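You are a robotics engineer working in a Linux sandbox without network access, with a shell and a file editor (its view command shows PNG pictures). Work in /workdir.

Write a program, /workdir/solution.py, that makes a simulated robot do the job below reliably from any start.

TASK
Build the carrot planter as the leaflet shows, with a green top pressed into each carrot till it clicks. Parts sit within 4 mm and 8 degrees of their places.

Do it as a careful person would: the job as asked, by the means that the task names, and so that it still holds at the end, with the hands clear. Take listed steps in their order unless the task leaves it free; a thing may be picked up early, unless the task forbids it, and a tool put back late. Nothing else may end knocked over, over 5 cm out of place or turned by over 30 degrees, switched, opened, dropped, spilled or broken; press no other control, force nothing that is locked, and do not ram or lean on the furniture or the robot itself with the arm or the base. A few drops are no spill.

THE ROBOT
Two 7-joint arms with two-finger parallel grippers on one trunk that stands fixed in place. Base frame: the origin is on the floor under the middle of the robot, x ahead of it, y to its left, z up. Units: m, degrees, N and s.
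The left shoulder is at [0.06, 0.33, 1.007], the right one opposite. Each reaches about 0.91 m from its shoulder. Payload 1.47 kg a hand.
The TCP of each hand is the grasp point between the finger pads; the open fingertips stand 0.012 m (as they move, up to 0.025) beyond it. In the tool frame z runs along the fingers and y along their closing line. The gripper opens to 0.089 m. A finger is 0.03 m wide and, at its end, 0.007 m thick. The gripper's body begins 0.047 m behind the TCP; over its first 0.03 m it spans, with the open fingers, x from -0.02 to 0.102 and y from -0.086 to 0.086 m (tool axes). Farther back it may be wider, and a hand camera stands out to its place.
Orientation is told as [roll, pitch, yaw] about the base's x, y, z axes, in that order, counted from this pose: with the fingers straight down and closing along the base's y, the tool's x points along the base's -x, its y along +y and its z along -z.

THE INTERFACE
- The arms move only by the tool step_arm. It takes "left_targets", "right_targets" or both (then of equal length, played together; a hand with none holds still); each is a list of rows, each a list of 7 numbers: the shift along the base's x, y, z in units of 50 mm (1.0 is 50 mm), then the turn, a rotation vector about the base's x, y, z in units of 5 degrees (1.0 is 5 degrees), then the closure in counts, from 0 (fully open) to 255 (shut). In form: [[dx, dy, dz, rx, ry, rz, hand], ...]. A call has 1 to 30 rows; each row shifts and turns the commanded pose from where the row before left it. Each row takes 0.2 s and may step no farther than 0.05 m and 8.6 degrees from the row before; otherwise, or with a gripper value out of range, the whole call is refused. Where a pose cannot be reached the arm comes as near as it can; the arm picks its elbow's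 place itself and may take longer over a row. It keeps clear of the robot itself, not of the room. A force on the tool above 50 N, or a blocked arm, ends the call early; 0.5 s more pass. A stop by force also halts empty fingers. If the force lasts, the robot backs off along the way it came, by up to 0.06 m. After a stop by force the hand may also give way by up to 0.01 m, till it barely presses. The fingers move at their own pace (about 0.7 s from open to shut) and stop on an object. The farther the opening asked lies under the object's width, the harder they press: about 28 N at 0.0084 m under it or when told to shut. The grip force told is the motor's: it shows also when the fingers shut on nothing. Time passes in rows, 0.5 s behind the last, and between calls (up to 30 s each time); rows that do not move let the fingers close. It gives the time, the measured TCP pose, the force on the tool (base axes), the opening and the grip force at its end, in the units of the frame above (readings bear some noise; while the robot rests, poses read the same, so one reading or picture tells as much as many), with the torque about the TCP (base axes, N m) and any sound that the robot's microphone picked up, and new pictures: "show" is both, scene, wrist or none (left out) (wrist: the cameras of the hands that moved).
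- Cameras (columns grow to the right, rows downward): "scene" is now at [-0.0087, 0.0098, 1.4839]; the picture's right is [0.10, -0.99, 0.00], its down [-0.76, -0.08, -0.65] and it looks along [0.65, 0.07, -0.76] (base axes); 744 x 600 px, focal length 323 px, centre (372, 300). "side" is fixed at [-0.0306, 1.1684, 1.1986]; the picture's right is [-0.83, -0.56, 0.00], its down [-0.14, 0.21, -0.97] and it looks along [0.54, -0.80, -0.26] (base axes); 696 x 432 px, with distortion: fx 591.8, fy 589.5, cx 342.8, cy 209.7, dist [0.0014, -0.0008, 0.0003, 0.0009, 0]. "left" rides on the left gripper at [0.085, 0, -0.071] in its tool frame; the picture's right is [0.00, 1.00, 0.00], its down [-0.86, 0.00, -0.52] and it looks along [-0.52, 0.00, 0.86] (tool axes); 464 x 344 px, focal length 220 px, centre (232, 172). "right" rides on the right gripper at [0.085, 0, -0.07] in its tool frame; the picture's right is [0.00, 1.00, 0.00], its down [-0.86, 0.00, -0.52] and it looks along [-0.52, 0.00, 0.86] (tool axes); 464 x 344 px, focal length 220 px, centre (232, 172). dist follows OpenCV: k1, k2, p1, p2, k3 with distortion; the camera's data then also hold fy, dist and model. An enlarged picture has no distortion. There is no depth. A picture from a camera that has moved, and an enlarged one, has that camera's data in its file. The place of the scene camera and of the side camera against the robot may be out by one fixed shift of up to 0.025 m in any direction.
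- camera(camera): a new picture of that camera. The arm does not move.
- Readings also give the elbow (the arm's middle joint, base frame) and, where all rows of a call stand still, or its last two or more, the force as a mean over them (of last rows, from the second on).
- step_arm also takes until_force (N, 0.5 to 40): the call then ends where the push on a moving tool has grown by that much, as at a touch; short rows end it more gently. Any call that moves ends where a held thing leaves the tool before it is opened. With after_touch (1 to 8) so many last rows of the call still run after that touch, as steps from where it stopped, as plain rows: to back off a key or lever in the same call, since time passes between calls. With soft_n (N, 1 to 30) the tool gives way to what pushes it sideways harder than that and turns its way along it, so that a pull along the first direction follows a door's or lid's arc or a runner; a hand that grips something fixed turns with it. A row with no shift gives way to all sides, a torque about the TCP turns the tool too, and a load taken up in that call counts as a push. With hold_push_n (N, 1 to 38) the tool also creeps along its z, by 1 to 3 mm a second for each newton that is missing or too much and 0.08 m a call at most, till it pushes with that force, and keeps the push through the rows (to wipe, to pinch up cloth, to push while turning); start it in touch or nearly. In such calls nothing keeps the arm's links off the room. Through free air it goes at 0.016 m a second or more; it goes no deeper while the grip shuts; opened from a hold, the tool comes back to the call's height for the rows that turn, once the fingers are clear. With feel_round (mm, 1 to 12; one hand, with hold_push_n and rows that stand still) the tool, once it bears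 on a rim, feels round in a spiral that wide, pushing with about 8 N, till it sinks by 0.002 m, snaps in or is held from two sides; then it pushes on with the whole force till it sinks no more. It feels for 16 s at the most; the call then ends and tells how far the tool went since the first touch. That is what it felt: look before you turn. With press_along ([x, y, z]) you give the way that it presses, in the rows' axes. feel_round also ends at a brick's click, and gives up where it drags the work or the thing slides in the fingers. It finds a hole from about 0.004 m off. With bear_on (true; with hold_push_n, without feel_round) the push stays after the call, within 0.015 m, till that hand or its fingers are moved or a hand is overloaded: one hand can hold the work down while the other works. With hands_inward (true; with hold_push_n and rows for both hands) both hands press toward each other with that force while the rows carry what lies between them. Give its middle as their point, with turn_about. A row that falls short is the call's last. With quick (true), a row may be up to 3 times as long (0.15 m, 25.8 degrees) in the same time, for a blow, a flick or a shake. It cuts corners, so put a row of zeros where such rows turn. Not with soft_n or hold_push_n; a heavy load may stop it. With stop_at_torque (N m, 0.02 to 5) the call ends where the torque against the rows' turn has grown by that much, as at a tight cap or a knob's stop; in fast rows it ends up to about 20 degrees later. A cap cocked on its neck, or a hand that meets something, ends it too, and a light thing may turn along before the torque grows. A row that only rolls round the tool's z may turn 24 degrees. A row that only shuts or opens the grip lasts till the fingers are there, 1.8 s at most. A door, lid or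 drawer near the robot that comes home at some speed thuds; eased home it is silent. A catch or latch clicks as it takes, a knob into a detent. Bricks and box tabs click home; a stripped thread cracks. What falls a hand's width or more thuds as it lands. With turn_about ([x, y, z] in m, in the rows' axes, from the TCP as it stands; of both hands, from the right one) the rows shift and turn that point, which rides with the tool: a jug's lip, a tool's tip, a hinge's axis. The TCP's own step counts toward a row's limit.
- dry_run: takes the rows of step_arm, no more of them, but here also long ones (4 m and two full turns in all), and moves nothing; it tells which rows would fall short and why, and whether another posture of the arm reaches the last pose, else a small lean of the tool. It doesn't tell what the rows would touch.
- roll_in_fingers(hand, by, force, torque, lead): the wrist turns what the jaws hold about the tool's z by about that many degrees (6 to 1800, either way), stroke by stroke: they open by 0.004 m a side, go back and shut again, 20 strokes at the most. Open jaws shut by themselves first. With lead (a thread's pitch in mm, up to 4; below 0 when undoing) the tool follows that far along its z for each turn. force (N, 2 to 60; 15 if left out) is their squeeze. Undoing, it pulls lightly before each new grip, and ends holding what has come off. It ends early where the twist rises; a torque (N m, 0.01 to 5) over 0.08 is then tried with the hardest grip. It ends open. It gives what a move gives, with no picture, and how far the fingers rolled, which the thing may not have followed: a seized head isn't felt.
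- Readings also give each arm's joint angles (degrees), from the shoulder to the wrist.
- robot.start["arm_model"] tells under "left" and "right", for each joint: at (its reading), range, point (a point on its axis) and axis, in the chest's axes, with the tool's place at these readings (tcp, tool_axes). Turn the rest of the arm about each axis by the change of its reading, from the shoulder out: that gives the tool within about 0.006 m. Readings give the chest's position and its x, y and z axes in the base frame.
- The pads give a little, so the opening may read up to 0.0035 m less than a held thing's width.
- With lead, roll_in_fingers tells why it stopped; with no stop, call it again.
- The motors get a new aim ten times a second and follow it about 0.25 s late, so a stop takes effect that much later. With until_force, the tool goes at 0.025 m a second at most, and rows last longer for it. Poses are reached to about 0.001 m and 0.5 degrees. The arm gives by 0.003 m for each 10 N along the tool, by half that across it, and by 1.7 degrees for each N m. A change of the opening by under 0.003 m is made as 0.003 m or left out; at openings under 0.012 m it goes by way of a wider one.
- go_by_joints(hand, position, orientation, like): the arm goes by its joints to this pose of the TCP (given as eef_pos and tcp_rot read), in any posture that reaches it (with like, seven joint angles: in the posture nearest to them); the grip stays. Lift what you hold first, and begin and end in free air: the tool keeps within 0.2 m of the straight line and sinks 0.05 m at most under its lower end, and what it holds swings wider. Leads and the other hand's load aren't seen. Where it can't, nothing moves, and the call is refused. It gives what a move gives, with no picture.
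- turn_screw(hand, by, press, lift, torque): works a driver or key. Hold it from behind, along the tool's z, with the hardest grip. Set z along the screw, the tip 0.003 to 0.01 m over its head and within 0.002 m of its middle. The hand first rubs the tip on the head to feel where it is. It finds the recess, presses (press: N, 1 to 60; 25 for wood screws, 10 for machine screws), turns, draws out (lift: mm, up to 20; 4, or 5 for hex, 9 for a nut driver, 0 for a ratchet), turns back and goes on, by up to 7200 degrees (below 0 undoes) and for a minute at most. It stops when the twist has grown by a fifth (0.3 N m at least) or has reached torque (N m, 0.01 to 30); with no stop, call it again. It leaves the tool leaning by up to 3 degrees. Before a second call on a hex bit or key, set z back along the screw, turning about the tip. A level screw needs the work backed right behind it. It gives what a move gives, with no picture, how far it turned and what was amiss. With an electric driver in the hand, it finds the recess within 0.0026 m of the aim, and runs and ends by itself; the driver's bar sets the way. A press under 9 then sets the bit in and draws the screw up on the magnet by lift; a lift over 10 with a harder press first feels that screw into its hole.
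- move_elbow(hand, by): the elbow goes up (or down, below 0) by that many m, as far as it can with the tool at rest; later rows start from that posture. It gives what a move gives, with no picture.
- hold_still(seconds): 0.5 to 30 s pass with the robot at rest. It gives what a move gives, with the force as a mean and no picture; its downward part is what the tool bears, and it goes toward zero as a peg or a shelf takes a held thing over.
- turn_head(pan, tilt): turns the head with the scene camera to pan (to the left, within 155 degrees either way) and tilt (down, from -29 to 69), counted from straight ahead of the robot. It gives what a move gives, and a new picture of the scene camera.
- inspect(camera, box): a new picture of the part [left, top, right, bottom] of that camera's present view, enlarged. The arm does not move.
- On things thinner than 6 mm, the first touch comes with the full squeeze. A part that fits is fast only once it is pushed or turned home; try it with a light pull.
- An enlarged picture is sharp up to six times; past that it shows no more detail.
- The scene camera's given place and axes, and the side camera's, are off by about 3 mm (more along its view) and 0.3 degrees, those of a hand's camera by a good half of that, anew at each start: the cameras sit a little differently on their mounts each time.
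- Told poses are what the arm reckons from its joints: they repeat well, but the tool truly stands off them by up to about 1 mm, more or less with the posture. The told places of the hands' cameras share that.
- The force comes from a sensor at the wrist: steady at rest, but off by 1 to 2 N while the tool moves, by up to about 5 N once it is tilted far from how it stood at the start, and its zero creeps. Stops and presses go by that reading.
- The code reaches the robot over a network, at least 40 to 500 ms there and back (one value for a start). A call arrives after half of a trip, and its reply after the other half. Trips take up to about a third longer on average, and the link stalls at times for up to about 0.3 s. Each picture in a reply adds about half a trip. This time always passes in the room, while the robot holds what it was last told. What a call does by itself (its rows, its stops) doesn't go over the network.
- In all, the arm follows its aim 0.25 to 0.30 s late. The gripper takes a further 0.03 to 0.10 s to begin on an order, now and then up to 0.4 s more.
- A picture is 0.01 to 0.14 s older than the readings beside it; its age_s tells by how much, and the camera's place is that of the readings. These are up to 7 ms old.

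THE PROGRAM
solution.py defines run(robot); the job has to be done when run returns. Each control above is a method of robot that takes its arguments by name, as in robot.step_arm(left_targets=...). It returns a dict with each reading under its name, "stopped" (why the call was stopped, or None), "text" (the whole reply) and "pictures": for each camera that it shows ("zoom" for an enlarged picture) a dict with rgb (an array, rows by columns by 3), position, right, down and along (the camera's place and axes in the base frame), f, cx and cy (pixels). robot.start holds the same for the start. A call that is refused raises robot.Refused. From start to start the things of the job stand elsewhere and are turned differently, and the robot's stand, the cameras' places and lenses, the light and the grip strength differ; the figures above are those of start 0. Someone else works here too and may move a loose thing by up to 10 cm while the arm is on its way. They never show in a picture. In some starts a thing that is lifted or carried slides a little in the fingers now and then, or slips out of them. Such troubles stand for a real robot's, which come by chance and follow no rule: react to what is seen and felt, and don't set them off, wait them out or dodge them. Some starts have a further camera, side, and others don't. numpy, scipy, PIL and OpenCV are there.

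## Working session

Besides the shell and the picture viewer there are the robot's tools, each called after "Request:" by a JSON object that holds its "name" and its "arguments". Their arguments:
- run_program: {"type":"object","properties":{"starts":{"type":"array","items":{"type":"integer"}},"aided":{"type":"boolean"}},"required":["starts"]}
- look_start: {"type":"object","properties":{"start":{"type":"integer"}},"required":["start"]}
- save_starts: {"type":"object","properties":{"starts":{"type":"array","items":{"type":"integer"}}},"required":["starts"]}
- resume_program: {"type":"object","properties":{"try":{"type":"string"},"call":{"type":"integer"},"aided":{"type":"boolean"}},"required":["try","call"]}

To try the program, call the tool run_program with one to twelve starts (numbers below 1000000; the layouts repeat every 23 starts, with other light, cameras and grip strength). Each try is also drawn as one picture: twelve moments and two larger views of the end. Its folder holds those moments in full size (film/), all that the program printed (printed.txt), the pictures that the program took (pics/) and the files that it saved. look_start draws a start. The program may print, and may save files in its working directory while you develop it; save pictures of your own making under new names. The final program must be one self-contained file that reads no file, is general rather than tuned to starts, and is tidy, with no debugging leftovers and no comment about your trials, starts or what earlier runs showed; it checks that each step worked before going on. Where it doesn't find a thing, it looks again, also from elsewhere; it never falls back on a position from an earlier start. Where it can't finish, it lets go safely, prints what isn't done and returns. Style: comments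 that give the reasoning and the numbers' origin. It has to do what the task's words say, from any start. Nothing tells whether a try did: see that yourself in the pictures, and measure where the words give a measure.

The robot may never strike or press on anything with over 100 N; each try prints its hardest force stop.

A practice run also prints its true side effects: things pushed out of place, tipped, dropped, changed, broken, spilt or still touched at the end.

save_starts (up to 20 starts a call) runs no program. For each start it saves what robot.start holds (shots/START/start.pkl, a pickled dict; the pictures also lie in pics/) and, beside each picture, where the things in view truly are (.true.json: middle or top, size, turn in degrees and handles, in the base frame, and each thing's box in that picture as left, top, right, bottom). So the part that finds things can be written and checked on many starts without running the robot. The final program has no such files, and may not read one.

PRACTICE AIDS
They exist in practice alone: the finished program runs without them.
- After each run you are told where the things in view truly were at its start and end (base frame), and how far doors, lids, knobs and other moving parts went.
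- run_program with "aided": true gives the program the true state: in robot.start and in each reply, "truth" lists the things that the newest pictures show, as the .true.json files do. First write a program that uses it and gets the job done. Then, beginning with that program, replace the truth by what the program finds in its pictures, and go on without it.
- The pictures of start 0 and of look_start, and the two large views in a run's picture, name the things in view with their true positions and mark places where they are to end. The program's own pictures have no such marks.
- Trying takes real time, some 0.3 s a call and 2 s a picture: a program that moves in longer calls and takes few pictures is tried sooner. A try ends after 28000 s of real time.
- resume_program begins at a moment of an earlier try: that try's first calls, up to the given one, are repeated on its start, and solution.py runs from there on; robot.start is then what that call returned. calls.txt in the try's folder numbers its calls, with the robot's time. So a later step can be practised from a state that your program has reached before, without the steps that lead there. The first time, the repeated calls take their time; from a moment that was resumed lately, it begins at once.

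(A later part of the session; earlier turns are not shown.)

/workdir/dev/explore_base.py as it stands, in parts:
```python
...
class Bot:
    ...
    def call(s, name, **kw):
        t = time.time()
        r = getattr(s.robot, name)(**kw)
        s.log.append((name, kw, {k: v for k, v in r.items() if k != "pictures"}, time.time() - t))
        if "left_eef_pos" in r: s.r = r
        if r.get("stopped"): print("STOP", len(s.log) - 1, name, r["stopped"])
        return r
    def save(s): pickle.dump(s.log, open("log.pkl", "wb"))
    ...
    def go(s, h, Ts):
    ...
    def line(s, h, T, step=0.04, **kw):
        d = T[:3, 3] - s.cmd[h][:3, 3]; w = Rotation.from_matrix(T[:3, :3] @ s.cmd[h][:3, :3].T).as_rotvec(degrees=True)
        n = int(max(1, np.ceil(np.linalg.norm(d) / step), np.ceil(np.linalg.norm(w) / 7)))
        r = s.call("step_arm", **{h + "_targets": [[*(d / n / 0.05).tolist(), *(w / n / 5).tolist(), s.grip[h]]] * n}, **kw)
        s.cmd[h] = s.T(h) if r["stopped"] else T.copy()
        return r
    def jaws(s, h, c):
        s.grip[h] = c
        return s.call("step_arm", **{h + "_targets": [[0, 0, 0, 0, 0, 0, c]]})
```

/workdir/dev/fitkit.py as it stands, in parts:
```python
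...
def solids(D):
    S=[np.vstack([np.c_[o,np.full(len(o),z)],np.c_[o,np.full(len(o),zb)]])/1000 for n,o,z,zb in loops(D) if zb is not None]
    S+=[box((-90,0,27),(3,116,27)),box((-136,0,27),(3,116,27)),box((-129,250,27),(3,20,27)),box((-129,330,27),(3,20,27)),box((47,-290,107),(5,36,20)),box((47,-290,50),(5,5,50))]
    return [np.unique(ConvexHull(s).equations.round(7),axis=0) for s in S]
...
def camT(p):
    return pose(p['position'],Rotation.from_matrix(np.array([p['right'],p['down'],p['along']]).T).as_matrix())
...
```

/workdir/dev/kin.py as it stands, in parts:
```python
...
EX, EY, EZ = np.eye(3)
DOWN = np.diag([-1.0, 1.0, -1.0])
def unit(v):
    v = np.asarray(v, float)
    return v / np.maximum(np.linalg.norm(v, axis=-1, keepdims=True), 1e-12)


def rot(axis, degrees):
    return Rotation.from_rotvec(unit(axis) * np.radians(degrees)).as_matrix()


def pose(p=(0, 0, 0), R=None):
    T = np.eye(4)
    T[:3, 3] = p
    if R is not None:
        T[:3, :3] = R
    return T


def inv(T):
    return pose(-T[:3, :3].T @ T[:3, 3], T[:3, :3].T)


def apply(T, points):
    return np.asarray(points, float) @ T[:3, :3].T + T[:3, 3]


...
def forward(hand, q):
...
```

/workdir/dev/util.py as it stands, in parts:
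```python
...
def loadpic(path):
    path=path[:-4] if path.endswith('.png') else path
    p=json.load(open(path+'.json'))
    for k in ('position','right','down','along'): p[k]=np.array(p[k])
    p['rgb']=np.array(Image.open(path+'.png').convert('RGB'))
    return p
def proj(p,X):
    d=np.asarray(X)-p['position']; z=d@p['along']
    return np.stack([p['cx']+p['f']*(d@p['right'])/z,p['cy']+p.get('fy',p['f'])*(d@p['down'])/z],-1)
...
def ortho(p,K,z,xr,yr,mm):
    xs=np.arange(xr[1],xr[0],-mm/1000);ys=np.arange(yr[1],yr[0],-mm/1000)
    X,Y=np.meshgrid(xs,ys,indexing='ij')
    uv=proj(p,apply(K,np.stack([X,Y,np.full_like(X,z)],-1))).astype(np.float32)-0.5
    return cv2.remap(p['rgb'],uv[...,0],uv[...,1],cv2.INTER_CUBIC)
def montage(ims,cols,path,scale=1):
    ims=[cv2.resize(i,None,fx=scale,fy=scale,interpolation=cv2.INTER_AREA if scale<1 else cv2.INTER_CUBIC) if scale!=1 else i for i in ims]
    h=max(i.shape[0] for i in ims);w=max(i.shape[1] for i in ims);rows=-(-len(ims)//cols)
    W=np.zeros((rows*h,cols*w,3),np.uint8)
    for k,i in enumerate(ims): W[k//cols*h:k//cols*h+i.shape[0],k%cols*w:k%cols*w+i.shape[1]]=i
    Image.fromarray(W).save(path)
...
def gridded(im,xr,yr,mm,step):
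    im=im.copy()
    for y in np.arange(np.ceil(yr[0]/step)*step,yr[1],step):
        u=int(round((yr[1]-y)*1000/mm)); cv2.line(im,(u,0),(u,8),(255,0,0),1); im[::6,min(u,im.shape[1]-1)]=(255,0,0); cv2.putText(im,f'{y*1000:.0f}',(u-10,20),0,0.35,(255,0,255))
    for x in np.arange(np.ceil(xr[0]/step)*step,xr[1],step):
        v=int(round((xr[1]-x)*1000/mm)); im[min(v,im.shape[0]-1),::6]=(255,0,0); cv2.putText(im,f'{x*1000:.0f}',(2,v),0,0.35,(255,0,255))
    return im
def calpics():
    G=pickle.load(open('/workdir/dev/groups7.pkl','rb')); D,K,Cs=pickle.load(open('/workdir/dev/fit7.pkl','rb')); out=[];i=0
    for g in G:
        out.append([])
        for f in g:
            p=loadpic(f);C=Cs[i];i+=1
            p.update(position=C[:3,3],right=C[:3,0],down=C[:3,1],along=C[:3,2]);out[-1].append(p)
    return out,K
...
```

View /workdir/pics/m1.png

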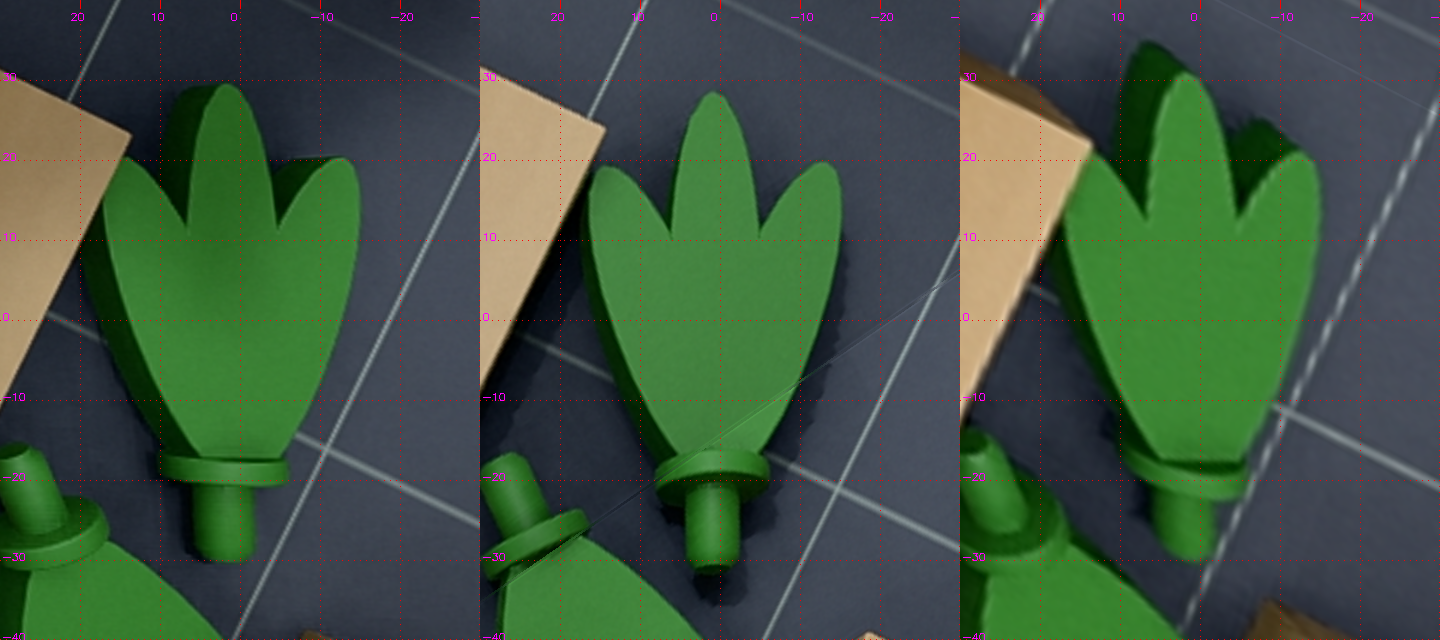

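View /workdir/pics/m2.png

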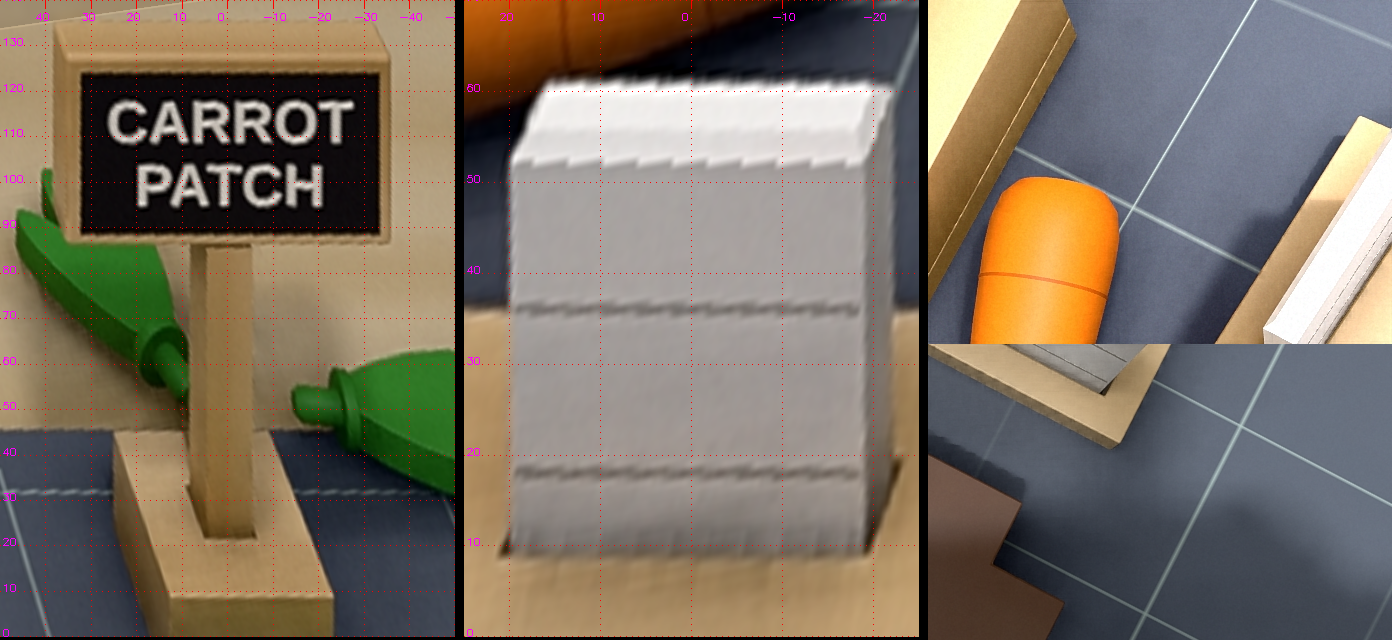

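```bash
cd /workdir
cat > dev/t2.py <<'EOF'
def run(robot):
    np.set_printoptions(suppress=True, linewidth=200, precision=4)
    b = Bot(robot)
    K = pose([0.6274, 0.027, 0.748], rot(EZ, 0.13))
    def tool(p, z, x): 
        z = unit(z); y = unit(np.cross(z, x)); return pose(p, np.array([np.cross(y, z), y, z]).T)
    try:
        # right gripper shown to the scene camera square on
        eye = np.array(robot.start["pictures"]["scene"]["position"]); 
        b.go("left", [tool([0.45, 0.45, 1.0], -EZ, EX)])
        p = np.array([0.50, 0.10, 1.0]); d = unit(p - [0, 0.06, 0] - eye); z = unit(EY - d * d[1])
        for x in (-d, np.cross(d, z), d):
            if b.go("right", [tool(p, z, x)]):
                for c in (0, 170):
                    r = b.jaws("right", c); print(c, r["right_opening"])
                    b.call("inspect", camera="scene", box=[340, 190, 520, 335])
        b.call("camera", camera="scene"); b.call("camera", camera="side")
        for c in (255, 240, 230, 220, 200, 150, 100, 50, 25, 0):
            r = b.jaws("right", c); print(c, r["right_opening"], r["right_gripper_force"], r["t"], end=" | ")
        print()
        b.go("right", [tool([0.40, -0.25, 1.0], -EZ, EX)])
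        b.call("camera", camera="scene"); b.call("camera", camera="side")
        for pan, tilt in ((-70, 45), (70, 45)):
            b.call("turn_head", pan=pan, tilt=tilt)
        b.call("turn_head", pan=5, tilt=50)
        # elbow drift in straight moves
        for q in ([10, 10, -10, 110, 0, 60, 0], [60, 30, -60, 110, 40, 60, 0], [-20, 40, 60, 100, -50, 70, 60]):
            T = forward("left", np.array(q, float))[0]
            print("tcp", T[:3, 3])
            if T[2, 3] < 0.9: continue
            b.call("go_by_joints", hand="left", position=T[:3, 3].tolist(), orientation=Rotation.from_matrix(T[:3, :3] @ DOWN).as_euler("xyz", degrees=True).tolist(), like=q)
            b.cmd["left"] = T
            print(b.q("left"), b.r["left_elbow"])
            for dz, st in ((0.06, 0.003), (0, 0.003), (0.06, 0.02), (0, 0.02)):
                b.line("left", pose([0, 0, dz]) @ T, st); print("  ", b.q("left"), b.r["left_elbow"], (b.T("left") - b.cmd["left"])[:3, 3] * 1000)
            b.call("hold_still", seconds=1); print("   rest", (b.T("left") - b.cmd["left"])[:3, 3] * 1000)
        # feel the finger's back against the left front post's outer (v+) top edge
        b.jaws("left", 255)
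        b.go("left", [K @ tool([-0.026, 0.21, 0.20], -EZ, -EX), K @ tool([-0.026, 0.21, 0.20], -EZ, -EX + 0.01 * EY)])
        R = b.cmd["left"][:3, :3]
        def at(p): return pose(apply(K, p), R)
        def rep(n): print(n, (apply(inv(K), b.T("left")[:3, 3]) * 1000).round(1), b.r["left_ft_force"], b.r["left_opening"])
        b.line("left", at([-0.026, 0.148, 0.112])); rep("above")
        r = b.line("left", at([-0.026, 0.148, 0.100]), 0.0005, until_force=2.5); rep("tip"); print(r["text"][-420:])
        b.line("left", at([-0.026, 0.148, 0.115])); b.line("left", at([-0.026, 0.20, 0.115]))
        for depth, v0 in ((4, 0.168), (12, 0.171), (22, 0.175), (34, 0.180), (44, 0.187)):
            z = 0.082 + 0.0244 - depth / 1000
            b.line("left", at([-0.026, 0.20, z])); b.line("left", at([-0.026, v0, z]))
            b.line("left", at([-0.026, v0 - 0.0179, z]), 0.0006, until_force=2.5); rep(depth)
            b.line("left", at([-0.026, 0.20, z]))
        b.line("left", at([-0.026, 0.20, 0.2]))
    finally:
        b.save()
EOF
cat dev/kin.py dev/explore_base.py dev/t2.py > solution.py
```

```text
(no output)
```

Request:
{"name": "run_program", "arguments": {"starts": [7], "aided": true}}

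```text
start 7: the program ran to its end; ended at 116 s after 67 calls; force stops 0; side effects: none; picture: runs/005_start7/film.png
truly, at the start (base frame, m): long side panel middle [0.536, 0.027, 0.775], turned -90.0 degrees; short end panel middle [0.497, 0.277, 0.775], turned -90.0 degrees; long side panel middle [0.49, 0.027, 0.775], turned -90.0 degrees; short end panel middle [0.497, 0.357, 0.775], turned -90.0 degrees; soil board middle [0.426, 0.027, 0.764], turned -90.0 degrees; wooden carrot middle [0.691, 0.461, 0.752], turned 67.0 degrees; wooden carrot middle [0.541, 0.331, 0.76], turned 18.0 degrees; wooden carrot middle [0.801, 0.311, 0.752], turned -51.0 degrees; wooden carrot middle [0.408, 0.26, 0.76], turned -12.0 degrees; wooden carrot middle [0.529, 0.452, 0.757], turned -10.0 degrees; garden sign middle [0.673, -0.263, 0.811], turned -90.0 degrees; carrot top middle [0.624, -0.215, 0.754], turned -154.0 degrees; carrot top middle [0.63, -0.261, 0.754], turned 51.0 degrees; carrot top middle [0.75, -0.266, 0.746], turned 105.0 degrees; carrot top middle [0.709, -0.324, 0.754], turned -4.0 degrees; carrot top middle [0.481, -0.265, 0.754], turned 180.0 degrees
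truly, at the end (base frame, m): long side panel middle [0.536, 0.027, 0.775], turned -90.0 degrees; short end panel middle [0.497, 0.277, 0.775], turned -90.0 degrees; long side panel middle [0.49, 0.027, 0.775], turned -90.0 degrees; short end panel middle [0.497, 0.357, 0.775], turned -90.0 degrees; soil board middle [0.426, 0.027, 0.764], turned -90.0 degrees; wooden carrot middle [0.691, 0.461, 0.752], turned 67.0 degrees; wooden carrot middle [0.541, 0.331, 0.76], turned 18.0 degrees; wooden carrot middle [0.801, 0.311, 0.752], turned -51.0 degrees; wooden carrot middle [0.408, 0.26, 0.76], turned -12.0 degrees; wooden carrot middle [0.529, 0.452, 0.757], turned -10.0 degrees; garden sign middle [0.673, -0.263, 0.811], turned -90.0 degrees; carrot top middle [0.624, -0.215, 0.754], turned -154.0 degrees; carrot top middle [0.63, -0.261, 0.754], turned 51.0 degrees; carrot top middle [0.75, -0.266, 0.746], turned 105.0 degrees; carrot top middle [0.709, -0.324, 0.754], turned -4.0 degrees; carrot top middle [0.481, -0.265, 0.754], turned 180.0 degrees
1 0.3308 0.9368]
[  9.3  10.   -9.2 110.   -0.2  60.    0. ] [0.162, 0.3218, 1.2869]
   [  9.2   7.3  -9.1 103.2  -0.6  69.3   0.2] [0.1489, 0.3241, 1.291] [-0.3332 -0.2824  1.0328]
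   [  9.   10.   -8.9 110.1  -0.2  59.9   0.1] [0.162, 0.3219, 1.287] [ 0.0668 -0.0824  0.1328]
   [  8.9   7.3  -8.8 103.4  -0.6  69.2   0.2] [0.149, 0.3242, 1.2911] [-0.2332 -0.0824 -0.1672]
   [  8.6  10.   -8.6 110.   -0.2  59.9   0.1] [0.1619, 0.3221, 1.286] [0.4668 0.0176 0.0328]
   rest [ 0.3668 -0.0824  0.0328]
tcp [0.5826 0.2344 0.8746]
tcp [0.5736 0.109  0.8643]
42 left t 67.8 q [ -27.7   20.9   43.5   99.5  -15.6   65.8 -159.5] dq [ 1.1 -0.4 -1.4 -0.   0.5 -0.  -0.4] dp [-0.1  0.5  0.6] real 2.1
above [-26.2 147.4 112.2] [0.3, 0.6, -0.1] 0.0
STOP 44 step_arm stopped in row 17 (left hand): the force on the tool changed by as much as was asked; the commanded pose now lies on the row's line, as far along as the tool got
tip [-26.7 147.9 106.2] [-0.2, 0.6, 0.1] 0.0

left joints allow a turn about the tool's z of: [40.0, -360.0]
chest position: [0.0, -0.0001, 1.007]
chest axes: [[1.0, 0.0, 0.0], [0.0, 1.0, 0.0], [0.0, 0.0, 1.0]]
head pan, tilt: [4.9, 50.1]
hardest press of base, trunk or arm so far: 47 N
stops so far: 1
stopped in row 17 (left hand): the force on the tool changed by as much as was asked; the commanded pose now lies on the row's line, as far along as the tool got
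STOP 49 step_arm stopped in row 16 (left hand): the force on the tool changed by as much as was asked; the commanded pose now lies on the row's line, as far along as the tool got
4 [-25.2 160.9 102.2] [-0.1, 1.0, -0.3] 0.0
STOP 53 step_arm stopped in row 10 (left hand): the force on the tool changed by as much as was asked; the commanded pose now lies on the row's line, as far along as the tool got
12 [-25.8 167.9  94.4] [0.1, 1.0, -0.3] 0.0
STOP 57 step_arm stopped in row 16 (left hand): the force on the tool changed by as much as was asked; the commanded pose now lies on the row's line, as far along as the tool got
22 [-26.8 167.8  84.6] [0.2, 0.7, -0.2] 0.0
STOP 61 step_arm stopped in row 24 (left hand): the force on the tool changed by as much as was asked; the commanded pose now lies on the row's line, as far along as the tool got
34 [-25.7 167.9  72. ] [0.2, 1.3, -0.2] 0.0
STOP 65 step_arm stopped in row 30 (left hand): the force on the tool changed by as much as was asked; the commanded pose now lies on the row's line, as far along as the tool got
44 [-25.7 170.3  63.1] [0.4, 0.1, 0.0] 0.0
```

```bash
cd /workdir; head -c 1800 runs/005_start7/printed.txt; cd dev; python3 - <<'EOF'
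from util import *
L=pickle.load(open('../runs/005_start7/log.pkl','rb'))
print()
for i,l in enumerate(L):
    for t in l[2]['text'].split('\n'):
        if 'lean' in t or 'touch' in t: print(i,l[0],t)
fs=sorted(glob.glob('../runs/005_start7/pics/*.png'))[4:]
print([f.split('/')[-1] for f in fs])
montage([loadpic(f)['rgb'] for f in fs if 'zoom' in f],3,'../pics/m1.png',0.62)
EOF
```

```text
1 left t 3.6 q [ 12.8 -14.7 -27.2 125.   -7.2  68.3 -11. ] dq [-3.3  0.6  2.9 -0.1  1.  -0.2 -0.7] dp [0.6 0.4 0.1] real 1.8
STOP 2 go_by_joints stopped (right hand): the arm was blocked; the commanded pose is now the measured one
2 right t 6.4 q [ 20.8  49.2   0.   93.7 -73.6 -79.7 -11.5] dq [  61.2  -90.4  -41.9   21.2   89.7  134.7 -142.1] dp [ -87.2 -161.6  276.3] real 1.4
0 0.0887
170 0.0295
7 right t 12.3 q [ 50.1  23.6 -28.8 118.5 114.6  85.  -95.5] dq [-1.4 -0.4  1.7  0.  -0.3 -0.9 -0.1] dp [ 0.5 -0.1  0.4] real 1.5
0 0.0887
170 0.0295
12 right t 18.4 q [ 50.1  23.6 -28.8 118.5 114.6  85.   -5.5] dq [-3.4 -0.7  3.8 -0.2 -1.1 -1.5 -0.5] dp [ 0.2 -0.   0.1] real 1.3
0 0.0887
170 0.0301
255 0.0 22.5 23.7 | 240 0.0059 0.1 24.9 | 230 0.0079 0.1 26.4 | 220 0.0121 0.0 27.6 | 200 0.0187 0.0 28.8 | 150 0.0367 0.0 30.0 | 100 0.054 0.1 31.2 | 50 0.072 0.0 32.4 | 25 0.0799 0.0 33.6 | 0 0.0887 0.0 34.7 | 
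29 right t 37.9 q [  2.7 -25.    9.1 135.3   4.1  69.5   9.5] dq [ 0.8 -0.1 -0.7  0.2 -0.2 -0.2  0. ] dp [-0.4  0.1 -0.1] real 1.5
tcp [0.5741 0.3308 0.9368]
[  9.3  10.   -9.2 110.   -0.2  60.    0. ] [0.162, 0.3218, 1.2869]
   [  9.2   7.3  -9.1 103.2  -0.6  69.3   0.2] [0.1489, 0.3241, 1.291] [-0.3332 -0.2824  1.0328]
   [  9.   10.   -8.9 110.1  -0.2  59.9   0.1] [0.162, 0.3219, 1.287] [ 0.0668 -0.0824  0.1328]
   [  8.9   7.3  -8.8 103.4  -0.6  69.2   0.2] [0.149, 0.3242, 1.2911] [-0.2332 -0.0824 -0.1672]
   [  8.6  10.   -8.6 110.   -0.2  59.9   0.1] [0.1619, 0.3221, 1.286] [0.4668 0.0176 0.0328]
   rest [ 0.3668 -0.0824  0.0328]
tcp [0.5826 0.2344 0.8746]
tcp [0.5736 0.109  0.8643]
42 left t 67.8 q [ -27.7   20.9   43.5   99.5  -15.6   65.8 -159.5] dq [ 1.1 -0.4 -1.4 -0.   0.5 -0.  -0.4] dp [-0.1  0.5  0.6] real 2.1
above [-26.2 147.4 112.2] [0.3, 0.6, -0.1] 0.0
STOP
2 go_by_joints the right forearm leant on something, up to 50 N
['005_zoom.png', '007_zoom.png', '011_zoom.png', '013_zoom.png', '017_zoom.png', '019_zoom.png', '020_scene.png', '021_side.png', '035_scene.png', '036_side.png', '037_scene.png', '038_scene.png', '039_scene.png']
```

View /workdir/pics/m1.png

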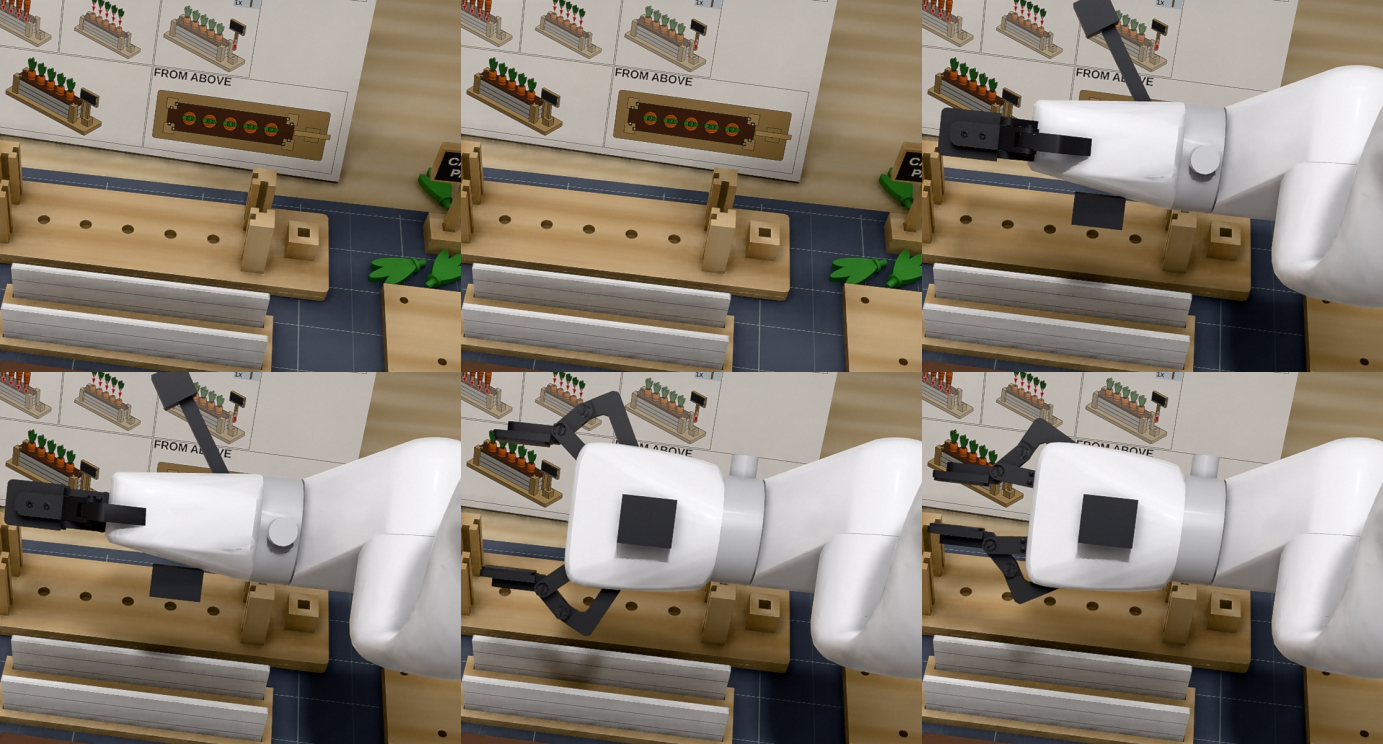

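```bash
cd /workdir/dev; python3 - <<'EOF'
from util import *
from fitkit import camT
L=pickle.load(open('../runs/005_start7/log.pkl','rb'))
G,K=calpics(); g=pickle.load(open('groups7.pkl','rb'))
M=inv(camT(loadpic(g[-1][0])))@K@camT(G[-1][0])
pickle.dump(M,open('scene7.pkl','wb'))
def fixed(f):
    p=loadpic(f);C=camT(p)@M;p.update(position=C[:3,3],right=C[:3,0],down=C[:3,1],along=C[:3,2]);return p
def T(i,h='right'):
    r=L[i][2];return pose(r[h+"_eef_pos"], Rotation.from_euler("xyz", r[h+"_tcp_rot"], degrees=True).as_matrix() @ DOWN)
print(L[2][2]['right_joint angles'],L[2][2]['right_elbow'])
ims=[]
A=pose([0,0,0],np.array([[1,0,0],[0,0,1],[0,-1,0.]]).T)
a=(0.0,(-0.07,0.115),(-0.31,0.035),0.5)
ims.append(gridded(ortho(fixed('../runs/005_start7/pics/013_zoom'),T(10)@A,*a),a[1],a[2],a[3],0.02))
A=pose([0,0,0],np.array([[0,1,0],[0,0,1],[1,0,0.]]).T)
a=(0.0,(-0.0925,0.0925),(-0.31,0.035),0.5)
ims.append(gridded(ortho(fixed('../runs/005_start7/pics/017_zoom'),T(13)@A,*a),a[1],a[2],a[3],0.02))
a=(-0.012,(-0.095,-0.03),(-0.1,0.02),0.175)
ims.append(gridded((255*(ortho(fixed('../runs/005_start7/pics/017_zoom'),T(13)@A,*a)/255)**0.5).astype(np.uint8),a[1],a[2],a[3],0.01))
A=pose([0,0,0],np.array([[1,0,0],[0,0,1],[0,-1,0.]]).T)
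print(apply(inv(T(10)@A),fixed('../runs/005_start7/pics/013_zoom')['position']))
a=(-0.022,(-0.0325,0.0325),(-0.09,0.03),0.175)
ims.append(gridded((255*(ortho(fixed('../runs/005_start7/pics/013_zoom'),T(10)@A,*a)/255)**0.5).astype(np.uint8),a[1],a[2],a[3],0.01))
montage(ims,2,'../pics/m1.png')
EOF
```

```text
[82.0, -41.2, -41.9, 114.9, 16.1, 55.0, -153.6] [0.0721, -0.497, 1.2529]
[ 0.0014 -0.0832  0.6967]
```

View /workdir/pics/m1.png

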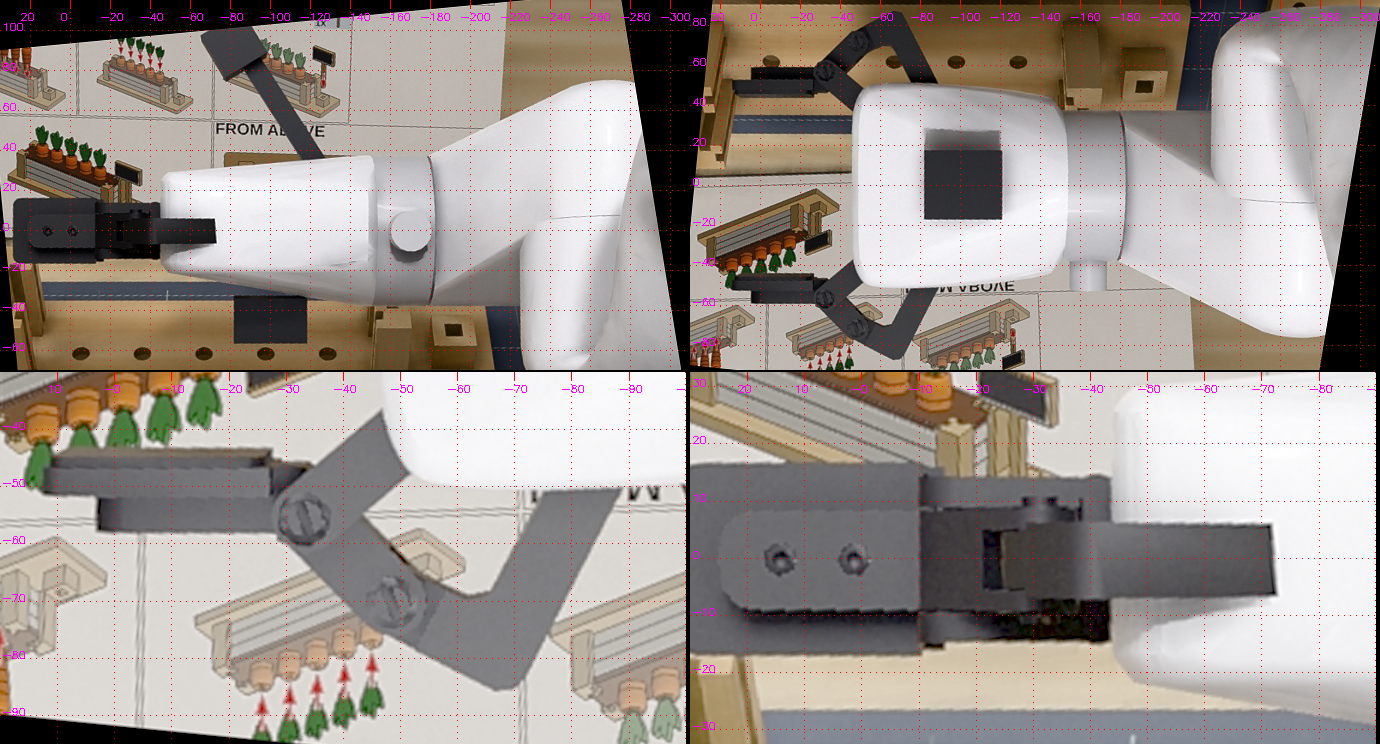

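```bash
mkdir -p /workdir/src && cd /workdir
cat > src/10_geometry.py <<'EOF'
"""Builds the carrot planter in the leaflet's order: side panels, end panels, soil board, carrots, tops, sign.

The mat, the planter's base, the racks and the leaflet are fixed to each other and to the table, so the
program first finds this "kit" in its pictures and from then on works in the kit's frame: origin on the mat
under the middle of the base, x away from the robot, y to the left, z up. Lengths are in millimetres and
angles in degrees, except in the calls to the robot and in the small corrections of the pose fits (radians).
"""
import itertools

import cv2
import numpy as np
from scipy.spatial import ConvexHull
from scipy.spatial.transform import Rotation

# ----------------------------------------------------------------------------------------------------------
# Poses and solids
# ----------------------------------------------------------------------------------------------------------

EX, EY, EZ = np.eye(3)


def unit(v):
    v = np.asarray(v, float)
    return v / np.maximum(np.linalg.norm(v, axis=-1, keepdims=True), 1e-12)


def rot(axis, degrees):
    return Rotation.from_rotvec(unit(axis) * np.radians(degrees)).as_matrix()


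def axes(z, x):
    """The rotation with this z axis and with its x axis as near to x as can be."""
    z = unit(z)
    y = unit(np.cross(z, x))
    return np.column_stack([np.cross(y, z), y, z])


def pose(p=(0, 0, 0), R=None):
    T = np.eye(4)
    T[:3, 3] = p
    if R is not None:
        T[:3, :3] = R
    return T


def inv(T):
    return np.linalg.inv(T)


def apply(T, points):
    return np.asarray(points, float) @ T[:3, :3].T + T[:3, 3]


def raised(T, height):
    return pose(height * EZ) @ T


def nudge(step):
    """The pose change made of a shift and a rotation vector (radians)."""
    return pose(step[:3], Rotation.from_rotvec(step[3:]).as_matrix())


def difference(A, B):
    """Distance and angle between two poses."""
    cos = (np.trace(A[:3, :3].T @ B[:3, :3]) - 1) / 2
    return np.linalg.norm(A[:3, 3] - B[:3, 3]), np.degrees(np.arccos(np.clip(cos, -1, 1)))


def angle(a, b):
    return np.degrees(np.arccos(np.clip(np.sum(unit(a) * unit(b), -1), -1, 1)))


def block(centre, half, radius=0.0, R=None):
    """A solid: a box grown by a radius, kept as its pose with a fifth column (half sizes, radius)."""
    return np.column_stack([pose(centre, R), [*half, radius]])


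def box(x, y, z):
    spans = np.array([x, y, z], float)
    return block(spans.mean(1), np.ptp(spans, axis=1) / 2)


def rod(a, b, radius, half_width=0.0):
    """A capsule from a to b, widened by half_width along x."""
    along = np.subtract(b, a) + 1e-6 * EZ
    return block(np.add(a, b) / 2, (half_width, 0, np.linalg.norm(along) / 2), radius, axes(along, EX))


def placed(T, solids):
    """The solids moved by a pose, or by each of a stack of poses."""
    frames = T[..., None, :, :] @ solids[..., :4]
    return np.concatenate([frames, np.broadcast_to(solids[..., 4:], frames.shape[:-1] + (1,))], -1)


def gaps(moving, fixed, enough=20.0):
    """For each of a stack of solid sets, its least distance from the fixed solids, up to `enough`.

    Pairs that may be near are tried along their separating axes, which never overstates the distance.
    """
    stack = moving.reshape(-1, *moving.shape[-3:])
    least = np.full(len(stack), float(enough))
    centre = stack[..., :3, 3]
    reach = np.linalg.norm(stack[..., :3, 4], axis=-1) + stack[..., 3, 4] + enough
    span = np.einsum("bij,bj->bi", np.abs(fixed[:, :3, :3]), fixed[:, :3, 4]) + fixed[:, 3:, 4]
    low, high = (centre - reach[..., None]).min((0, 1)), (centre + reach[..., None]).max((0, 1))
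    for other in fixed[np.all((fixed[:, :3, 3] + span > low) & (fixed[:, :3, 3] - span < high), 1)]:
        local, size = (centre - other[:3, 3]) @ other[:3, :3], other[:3, 4]
        outside = local - np.clip(local, -size, size)
        near = np.sum(outside ** 2, -1) < (reach + other[3, 4]) ** 2
        if not near.any():
            continue
        own, offset = stack[near], local[near]
        frame, half = own[:, :3, :3].transpose(0, 2, 1) @ other[:3, :3], own[:, :3, 4]
        back = np.einsum("nij,nj->ni", frame, offset)
        normals = unit(np.concatenate([
            frame, np.broadcast_to(np.eye(3), frame.shape), outside[near][:, None],
            (back - np.clip(back, -half, half))[:, None] @ frame,
            np.cross(frame[:, :, None], np.eye(3)).reshape(-1, 9, 3)], 1) + 1e-9)
        apart = (np.abs(normals @ offset[..., None]) - np.abs(normals @ frame.transpose(0, 2, 1)) @ half[..., None])
        apart = (apart[..., 0] - np.abs(normals) @ size).max(1) - own[:, 3, 4] - other[3, 4]
        np.minimum.at(least, np.nonzero(near)[0], apart)
    return least.reshape(moving.shape[:-3])


def hidden(points, eye, solids):
    """Which points the solids hide from the eye. Points on a solid's near side count as seen."""
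    covered = np.zeros(len(points), bool)
    for solid in solids:
        half = solid[:3, 4] + solid[3, 4] - 0.3
        start = (eye - solid[:3, 3]) @ solid[:3, :3]
        way = (points - eye) @ solid[:3, :3] + 1e-9
        a, b = (-half - start) / way, (half - start) / way
        enter, leave = np.minimum(a, b).max(1), np.maximum(a, b).min(1)
        covered |= (enter < leave) & (enter < 1) & (enter > 0)
    return covered


EOF
cat > src/20_arm.py <<'EOF'
# ----------------------------------------------------------------------------------------------------------
# The robot's arms and grippers
# ----------------------------------------------------------------------------------------------------------

HANDS = ("left", "right")
OTHER = {"left": "right", "right": "left"}
FINGERS_DOWN = np.diag([-1.0, 1.0, -1.0])

# The chain of robot.start["arm_model"], turned back to all joints at zero: the axes alternate between z and
# y, and the left arm counts its z joints the other way round.
SHOULDER = {"left": np.array([60.0, 330, 1007]), "right": np.array([60.0, -330, 1007])}
MIRROR = {"left": np.array([-1.0, 1, -1, 1, -1, 1, -1]), "right": np.ones(7)}
UPPER_ARM, FOREARM, WRIST = np.array([[52.5, 0, 293], [-77.5, 0, 342.5], [-76, 0, 246.9]])
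# Its joint ranges, with elbow and wrist cut short of where the arm folds onto itself.
JOINT_LOW = np.array([-175.0, -116, -175, 23, -175, -95, -175])
JOINT_HIGH = np.array([175.0, 118, 175, 168, 175, 135, 175])

# Capsules that cover the links as the pictures show them, in the frames that link_frames gives.
LINKS = [np.array(solids) for solids in (
    [rod((0, 0, 120), (0, 0, 220), 56), rod((0, 0, 220), (52, 25, 293), 56)],
    [rod((0, 20, 0), (0, -62, 0), 58), rod((0, -62, 0), (-70, -45, 85), 54), rod((-77, -35, 90), (-77, 0, 180), 50)],
    [rod((0, 0, -170), (0, 15, -90), 47), rod((0, 25, -90), (0, 45, 0), 48)],
    [rod((0, 0, 0), (-70, 0, -15), 54), rod((-76, 0, -15), (-76, 0, 60), 48), rod((0, 0, 0), (-60, 0, 45), 46)])]

CAMERA_ON_HAND = pose((85, 0, -70.5), axes((-0.515, 0, 0.857), EY))
FULL_OPENING = 88.8


def spin(axis, radians):
    c, s = np.cos(radians), np.sin(radians)
    R = np.zeros(np.shape(radians) + (3, 3))
    i, j = (axis + 1) % 3, (axis + 2) % 3
    R[..., axis, axis], R[..., i, i], R[..., j, j], R[..., i, j], R[..., j, i] = 1, c, c, -s, s
    return R


def link_frames(hand, joints):
    """Poses of upper arm, forearm (two links), wrist and tool in the robot's base frame."""
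    q = np.moveaxis(np.radians(joints * MIRROR[hand]), -1, 0)
    R3 = spin(2, q[0]) @ spin(1, q[1]) @ spin(2, q[2])
    R4 = R3 @ spin(1, q[3])
    R5 = R4 @ spin(2, q[4])
    R6 = R5 @ spin(1, q[5])
    elbow = SHOULDER[hand] + R3 @ UPPER_ARM
    wrist = elbow + R4 @ FOREARM
    frames = np.tile(np.eye(4), (5, *q[0].shape, 1, 1))
    frames[..., :3, :3] = R3, R4, R5, R6, R6 @ spin(2, q[6] + np.pi)
    frames[..., :3, 3] = 0 * elbow + SHOULDER[hand], elbow, wrist, wrist, wrist + R6 @ WRIST
    return frames


def postures(hand, T):
    """Joint angles that put the tool at T (base frame): one family, sampled over the last joint.

    The last joint fixes the wrist's place and so the elbow's bend; the elbow then has to swing round the
    line from shoulder to wrist until the forearm is square to the wrist's hinge.
    """
    q7 = np.radians(np.arange(-172, 172, 0.75))
    R6 = T[:3, :3] @ spin(2, np.pi - q7)
    line = T[:3, 3] - R6 @ WRIST - SHOULDER[hand]
    length = np.linalg.norm(line, axis=1)
    foot = (UPPER_ARM @ UPPER_ARM - FOREARM @ FOREARM + length ** 2) / (2 * length)
    height = np.sqrt(np.maximum(UPPER_ARM @ UPPER_ARM - foot ** 2, 0))
    rise = np.arctan2(height, foot) + np.arctan2(UPPER_ARM[0], UPPER_ARM[2])
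    fall = np.arctan2(height, length - foot) - np.arctan2(FOREARM[0], FOREARM[2])
    line = unit(line)
    along = np.sum(line * R6[:, :, 1], 1)
    across = R6[:, :, 1] - along[:, None] * line
    cos = along / np.tan(fall) / np.maximum(np.linalg.norm(across, axis=1), 1e-9)
    k = np.repeat(np.flatnonzero((height > 0) & (np.abs(cos) <= 1)), 2)
    sin = np.sqrt(1 - cos[k] ** 2) * np.resize([1, -1], len(k))
    line, across, rise, fall, R6 = line[k], unit(across[k]), rise[k, None], fall[k, None], R6[k]
    out = cos[k, None] * across + sin[:, None] * np.cross(line, across)
    a3, a5 = np.cos(rise) * line + np.sin(rise) * out, np.cos(fall) * line - np.sin(fall) * out
    a4, a6, a7 = np.cross(out, line), R6[:, :, 1], R6[:, :, 2]
    q1 = np.arctan2(a3[:, 1], a3[:, 0])

    def turn(a, b, about):
        return np.arctan2(np.sum(np.cross(a, b) * about, 1), np.sum(a * b, 1))

    q = np.degrees(np.column_stack([q1, np.arccos(np.clip(a3[:, 2], -1, 1)), turn(spin(2, q1) @ EY, a4, a3),
                                    rise + fall, turn(a4, a6, a5), turn(a5, a7, a6), q7[k]]))
    q = np.vstack([q, q * [1, -1, 1, 1, 1, 1, 1] + [180, 0, 180, 0, 0, 0, 0]])
    q = (q * MIRROR[hand] + 180) % 360 - 180
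    return q[np.all((q > JOINT_LOW + 3) & (q < JOINT_HIGH - 3), 1)]


def knuckle_swing(opening):
    """Each finger rides on 55 mm links that stand at 40.15 degrees to the tool's z when fully open."""
    return 40.15 - np.degrees(np.arcsin((opening / 2 - 8.95) / 55))


def fingertip(opening):
    """How far the fingertips stand beyond the TCP: 12 mm when open, nearly 25 mm when about shut."""
    return 55 * np.cos(np.radians(40.15 - knuckle_swing(opening))) - 30


def finger_solids(opening):
    """A 7 mm plate carries the pad; from 9 mm behind the tip a narrower rib makes the finger 14 mm thick."""
    y, z = opening / 2, fingertip(opening)
    one = np.array([box((-15.5, 15.5), (y, y + 7), (z - 40, z)), box((-9.5, 9.5), (y + 7, y + 14), (z - 42, z - 8.5))])
    return np.concatenate([one, placed(pose(R=rot(EZ, 180)), one)])


def palm_solids(opening):
    """The rest of the hand, measured in pictures and grown by about 2 mm: linkage, housing, camera."""
    y, z = opening / 2, fingertip(opening)
    inner, outer = (0, y + 11.5, z - 45), (0, y + 26, z - 61)
    knee = np.array([0, 35, -91]) + rot(EX, knuckle_swing(opening)) @ [0, 45, 24]
    linkage = np.array([rod(inner, outer, 7, 5), rod(inner, (0, 20, -76), 7, 9),
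                        rod(outer, knee, 8, 1), rod(knee, (0, 35, -91), 8, 1)])
    housing = [block((2, 0, -68), (23, 45, 15), 8), block((0, 0, -115), (22, 33, 22), 18),
               block((-46, 0, -100), (11, 17, 19), 2), rod((0, 0, -140), (0, 0, -175), 41),
               rod((0, -30, -165), (0, -48, -165), 13), rod((85, 0, -88), (38, 0, -122), 9),
               block((91, 0, -81), (12, 13, 12), 2, CAMERA_ON_HAND[:3, :3])]
    return np.concatenate([linkage, placed(pose(R=rot(EZ, 180)), linkage), housing])


def hand_solids(opening):
    return np.concatenate([finger_solids(opening), palm_solids(opening)])


EOF
cat > build.sh <<'EOF'
#!/bin/sh
# build.sh [driver]: joins src/*.py into dev/sol.py, and into solution.py (with a test driver if given)
cd /workdir; cat src/*.py > dev/sol.py
if [ "$1" = "-" ]; then exit; fi
cat dev/sol.py "$@" > solution.py
EOF
chmod +x build.sh; ./build.sh -; cd dev; cat > ov_arm.py <<'EOF'
import util
from util import loadpic,proj,montage,pickle
from fitkit import camT
from sol import *
M=pickle.load(open('scene7.pkl','rb'))
L=pickle.load(open('../runs/005_start7/log.pkl','rb'))
def fixed(f):
    p=loadpic(f)
    if 'scene' in f: C=camT(p)@M;p.update(position=C[:3,3],right=C[:3,0],down=C[:3,1],along=C[:3,2])
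    return p
sph=unit(np.random.default_rng(0).normal(size=(600,3)))
def draw(f,r):
    p=fixed(f);im=p['rgb'].copy()
    for h in HANDS:
        F=link_frames(h,np.array(r[h+'_joint angles']))
        for T,S,col in zip(F,LINKS+[hand_solids(r[h+'_opening']*1000)],[(255,0,0),(0,200,0),(0,0,255),(255,0,255),(255,200,0)]):
            m=np.zeros(im.shape[:2],np.uint8)
            for s in placed(T,S):
                X=apply(s[:,:4],np.sign(sph)*s[:3,4]+sph*s[3,4])/1000
                if ((X-p['position'])@p['along']).min()<0.02: continue
                cv2.fillConvexPoly(m,cv2.convexHull(proj(p,X).astype(np.int32)),1)
            cv2.drawContours(im,cv2.findContours(m,0,1)[0],-1,col,1)
    return im
d='../runs/005_start7/pics/'
montage([draw(d+'000_scene',L[0][2]),draw(d+'020_scene',L[15][2]),draw(d+'037_scene',L[29][2]),draw(d+'038_scene',L[29][2])],2,'../pics/m1.png')
EOF
python3 ov_arm.py
```

```text
(no output)
```

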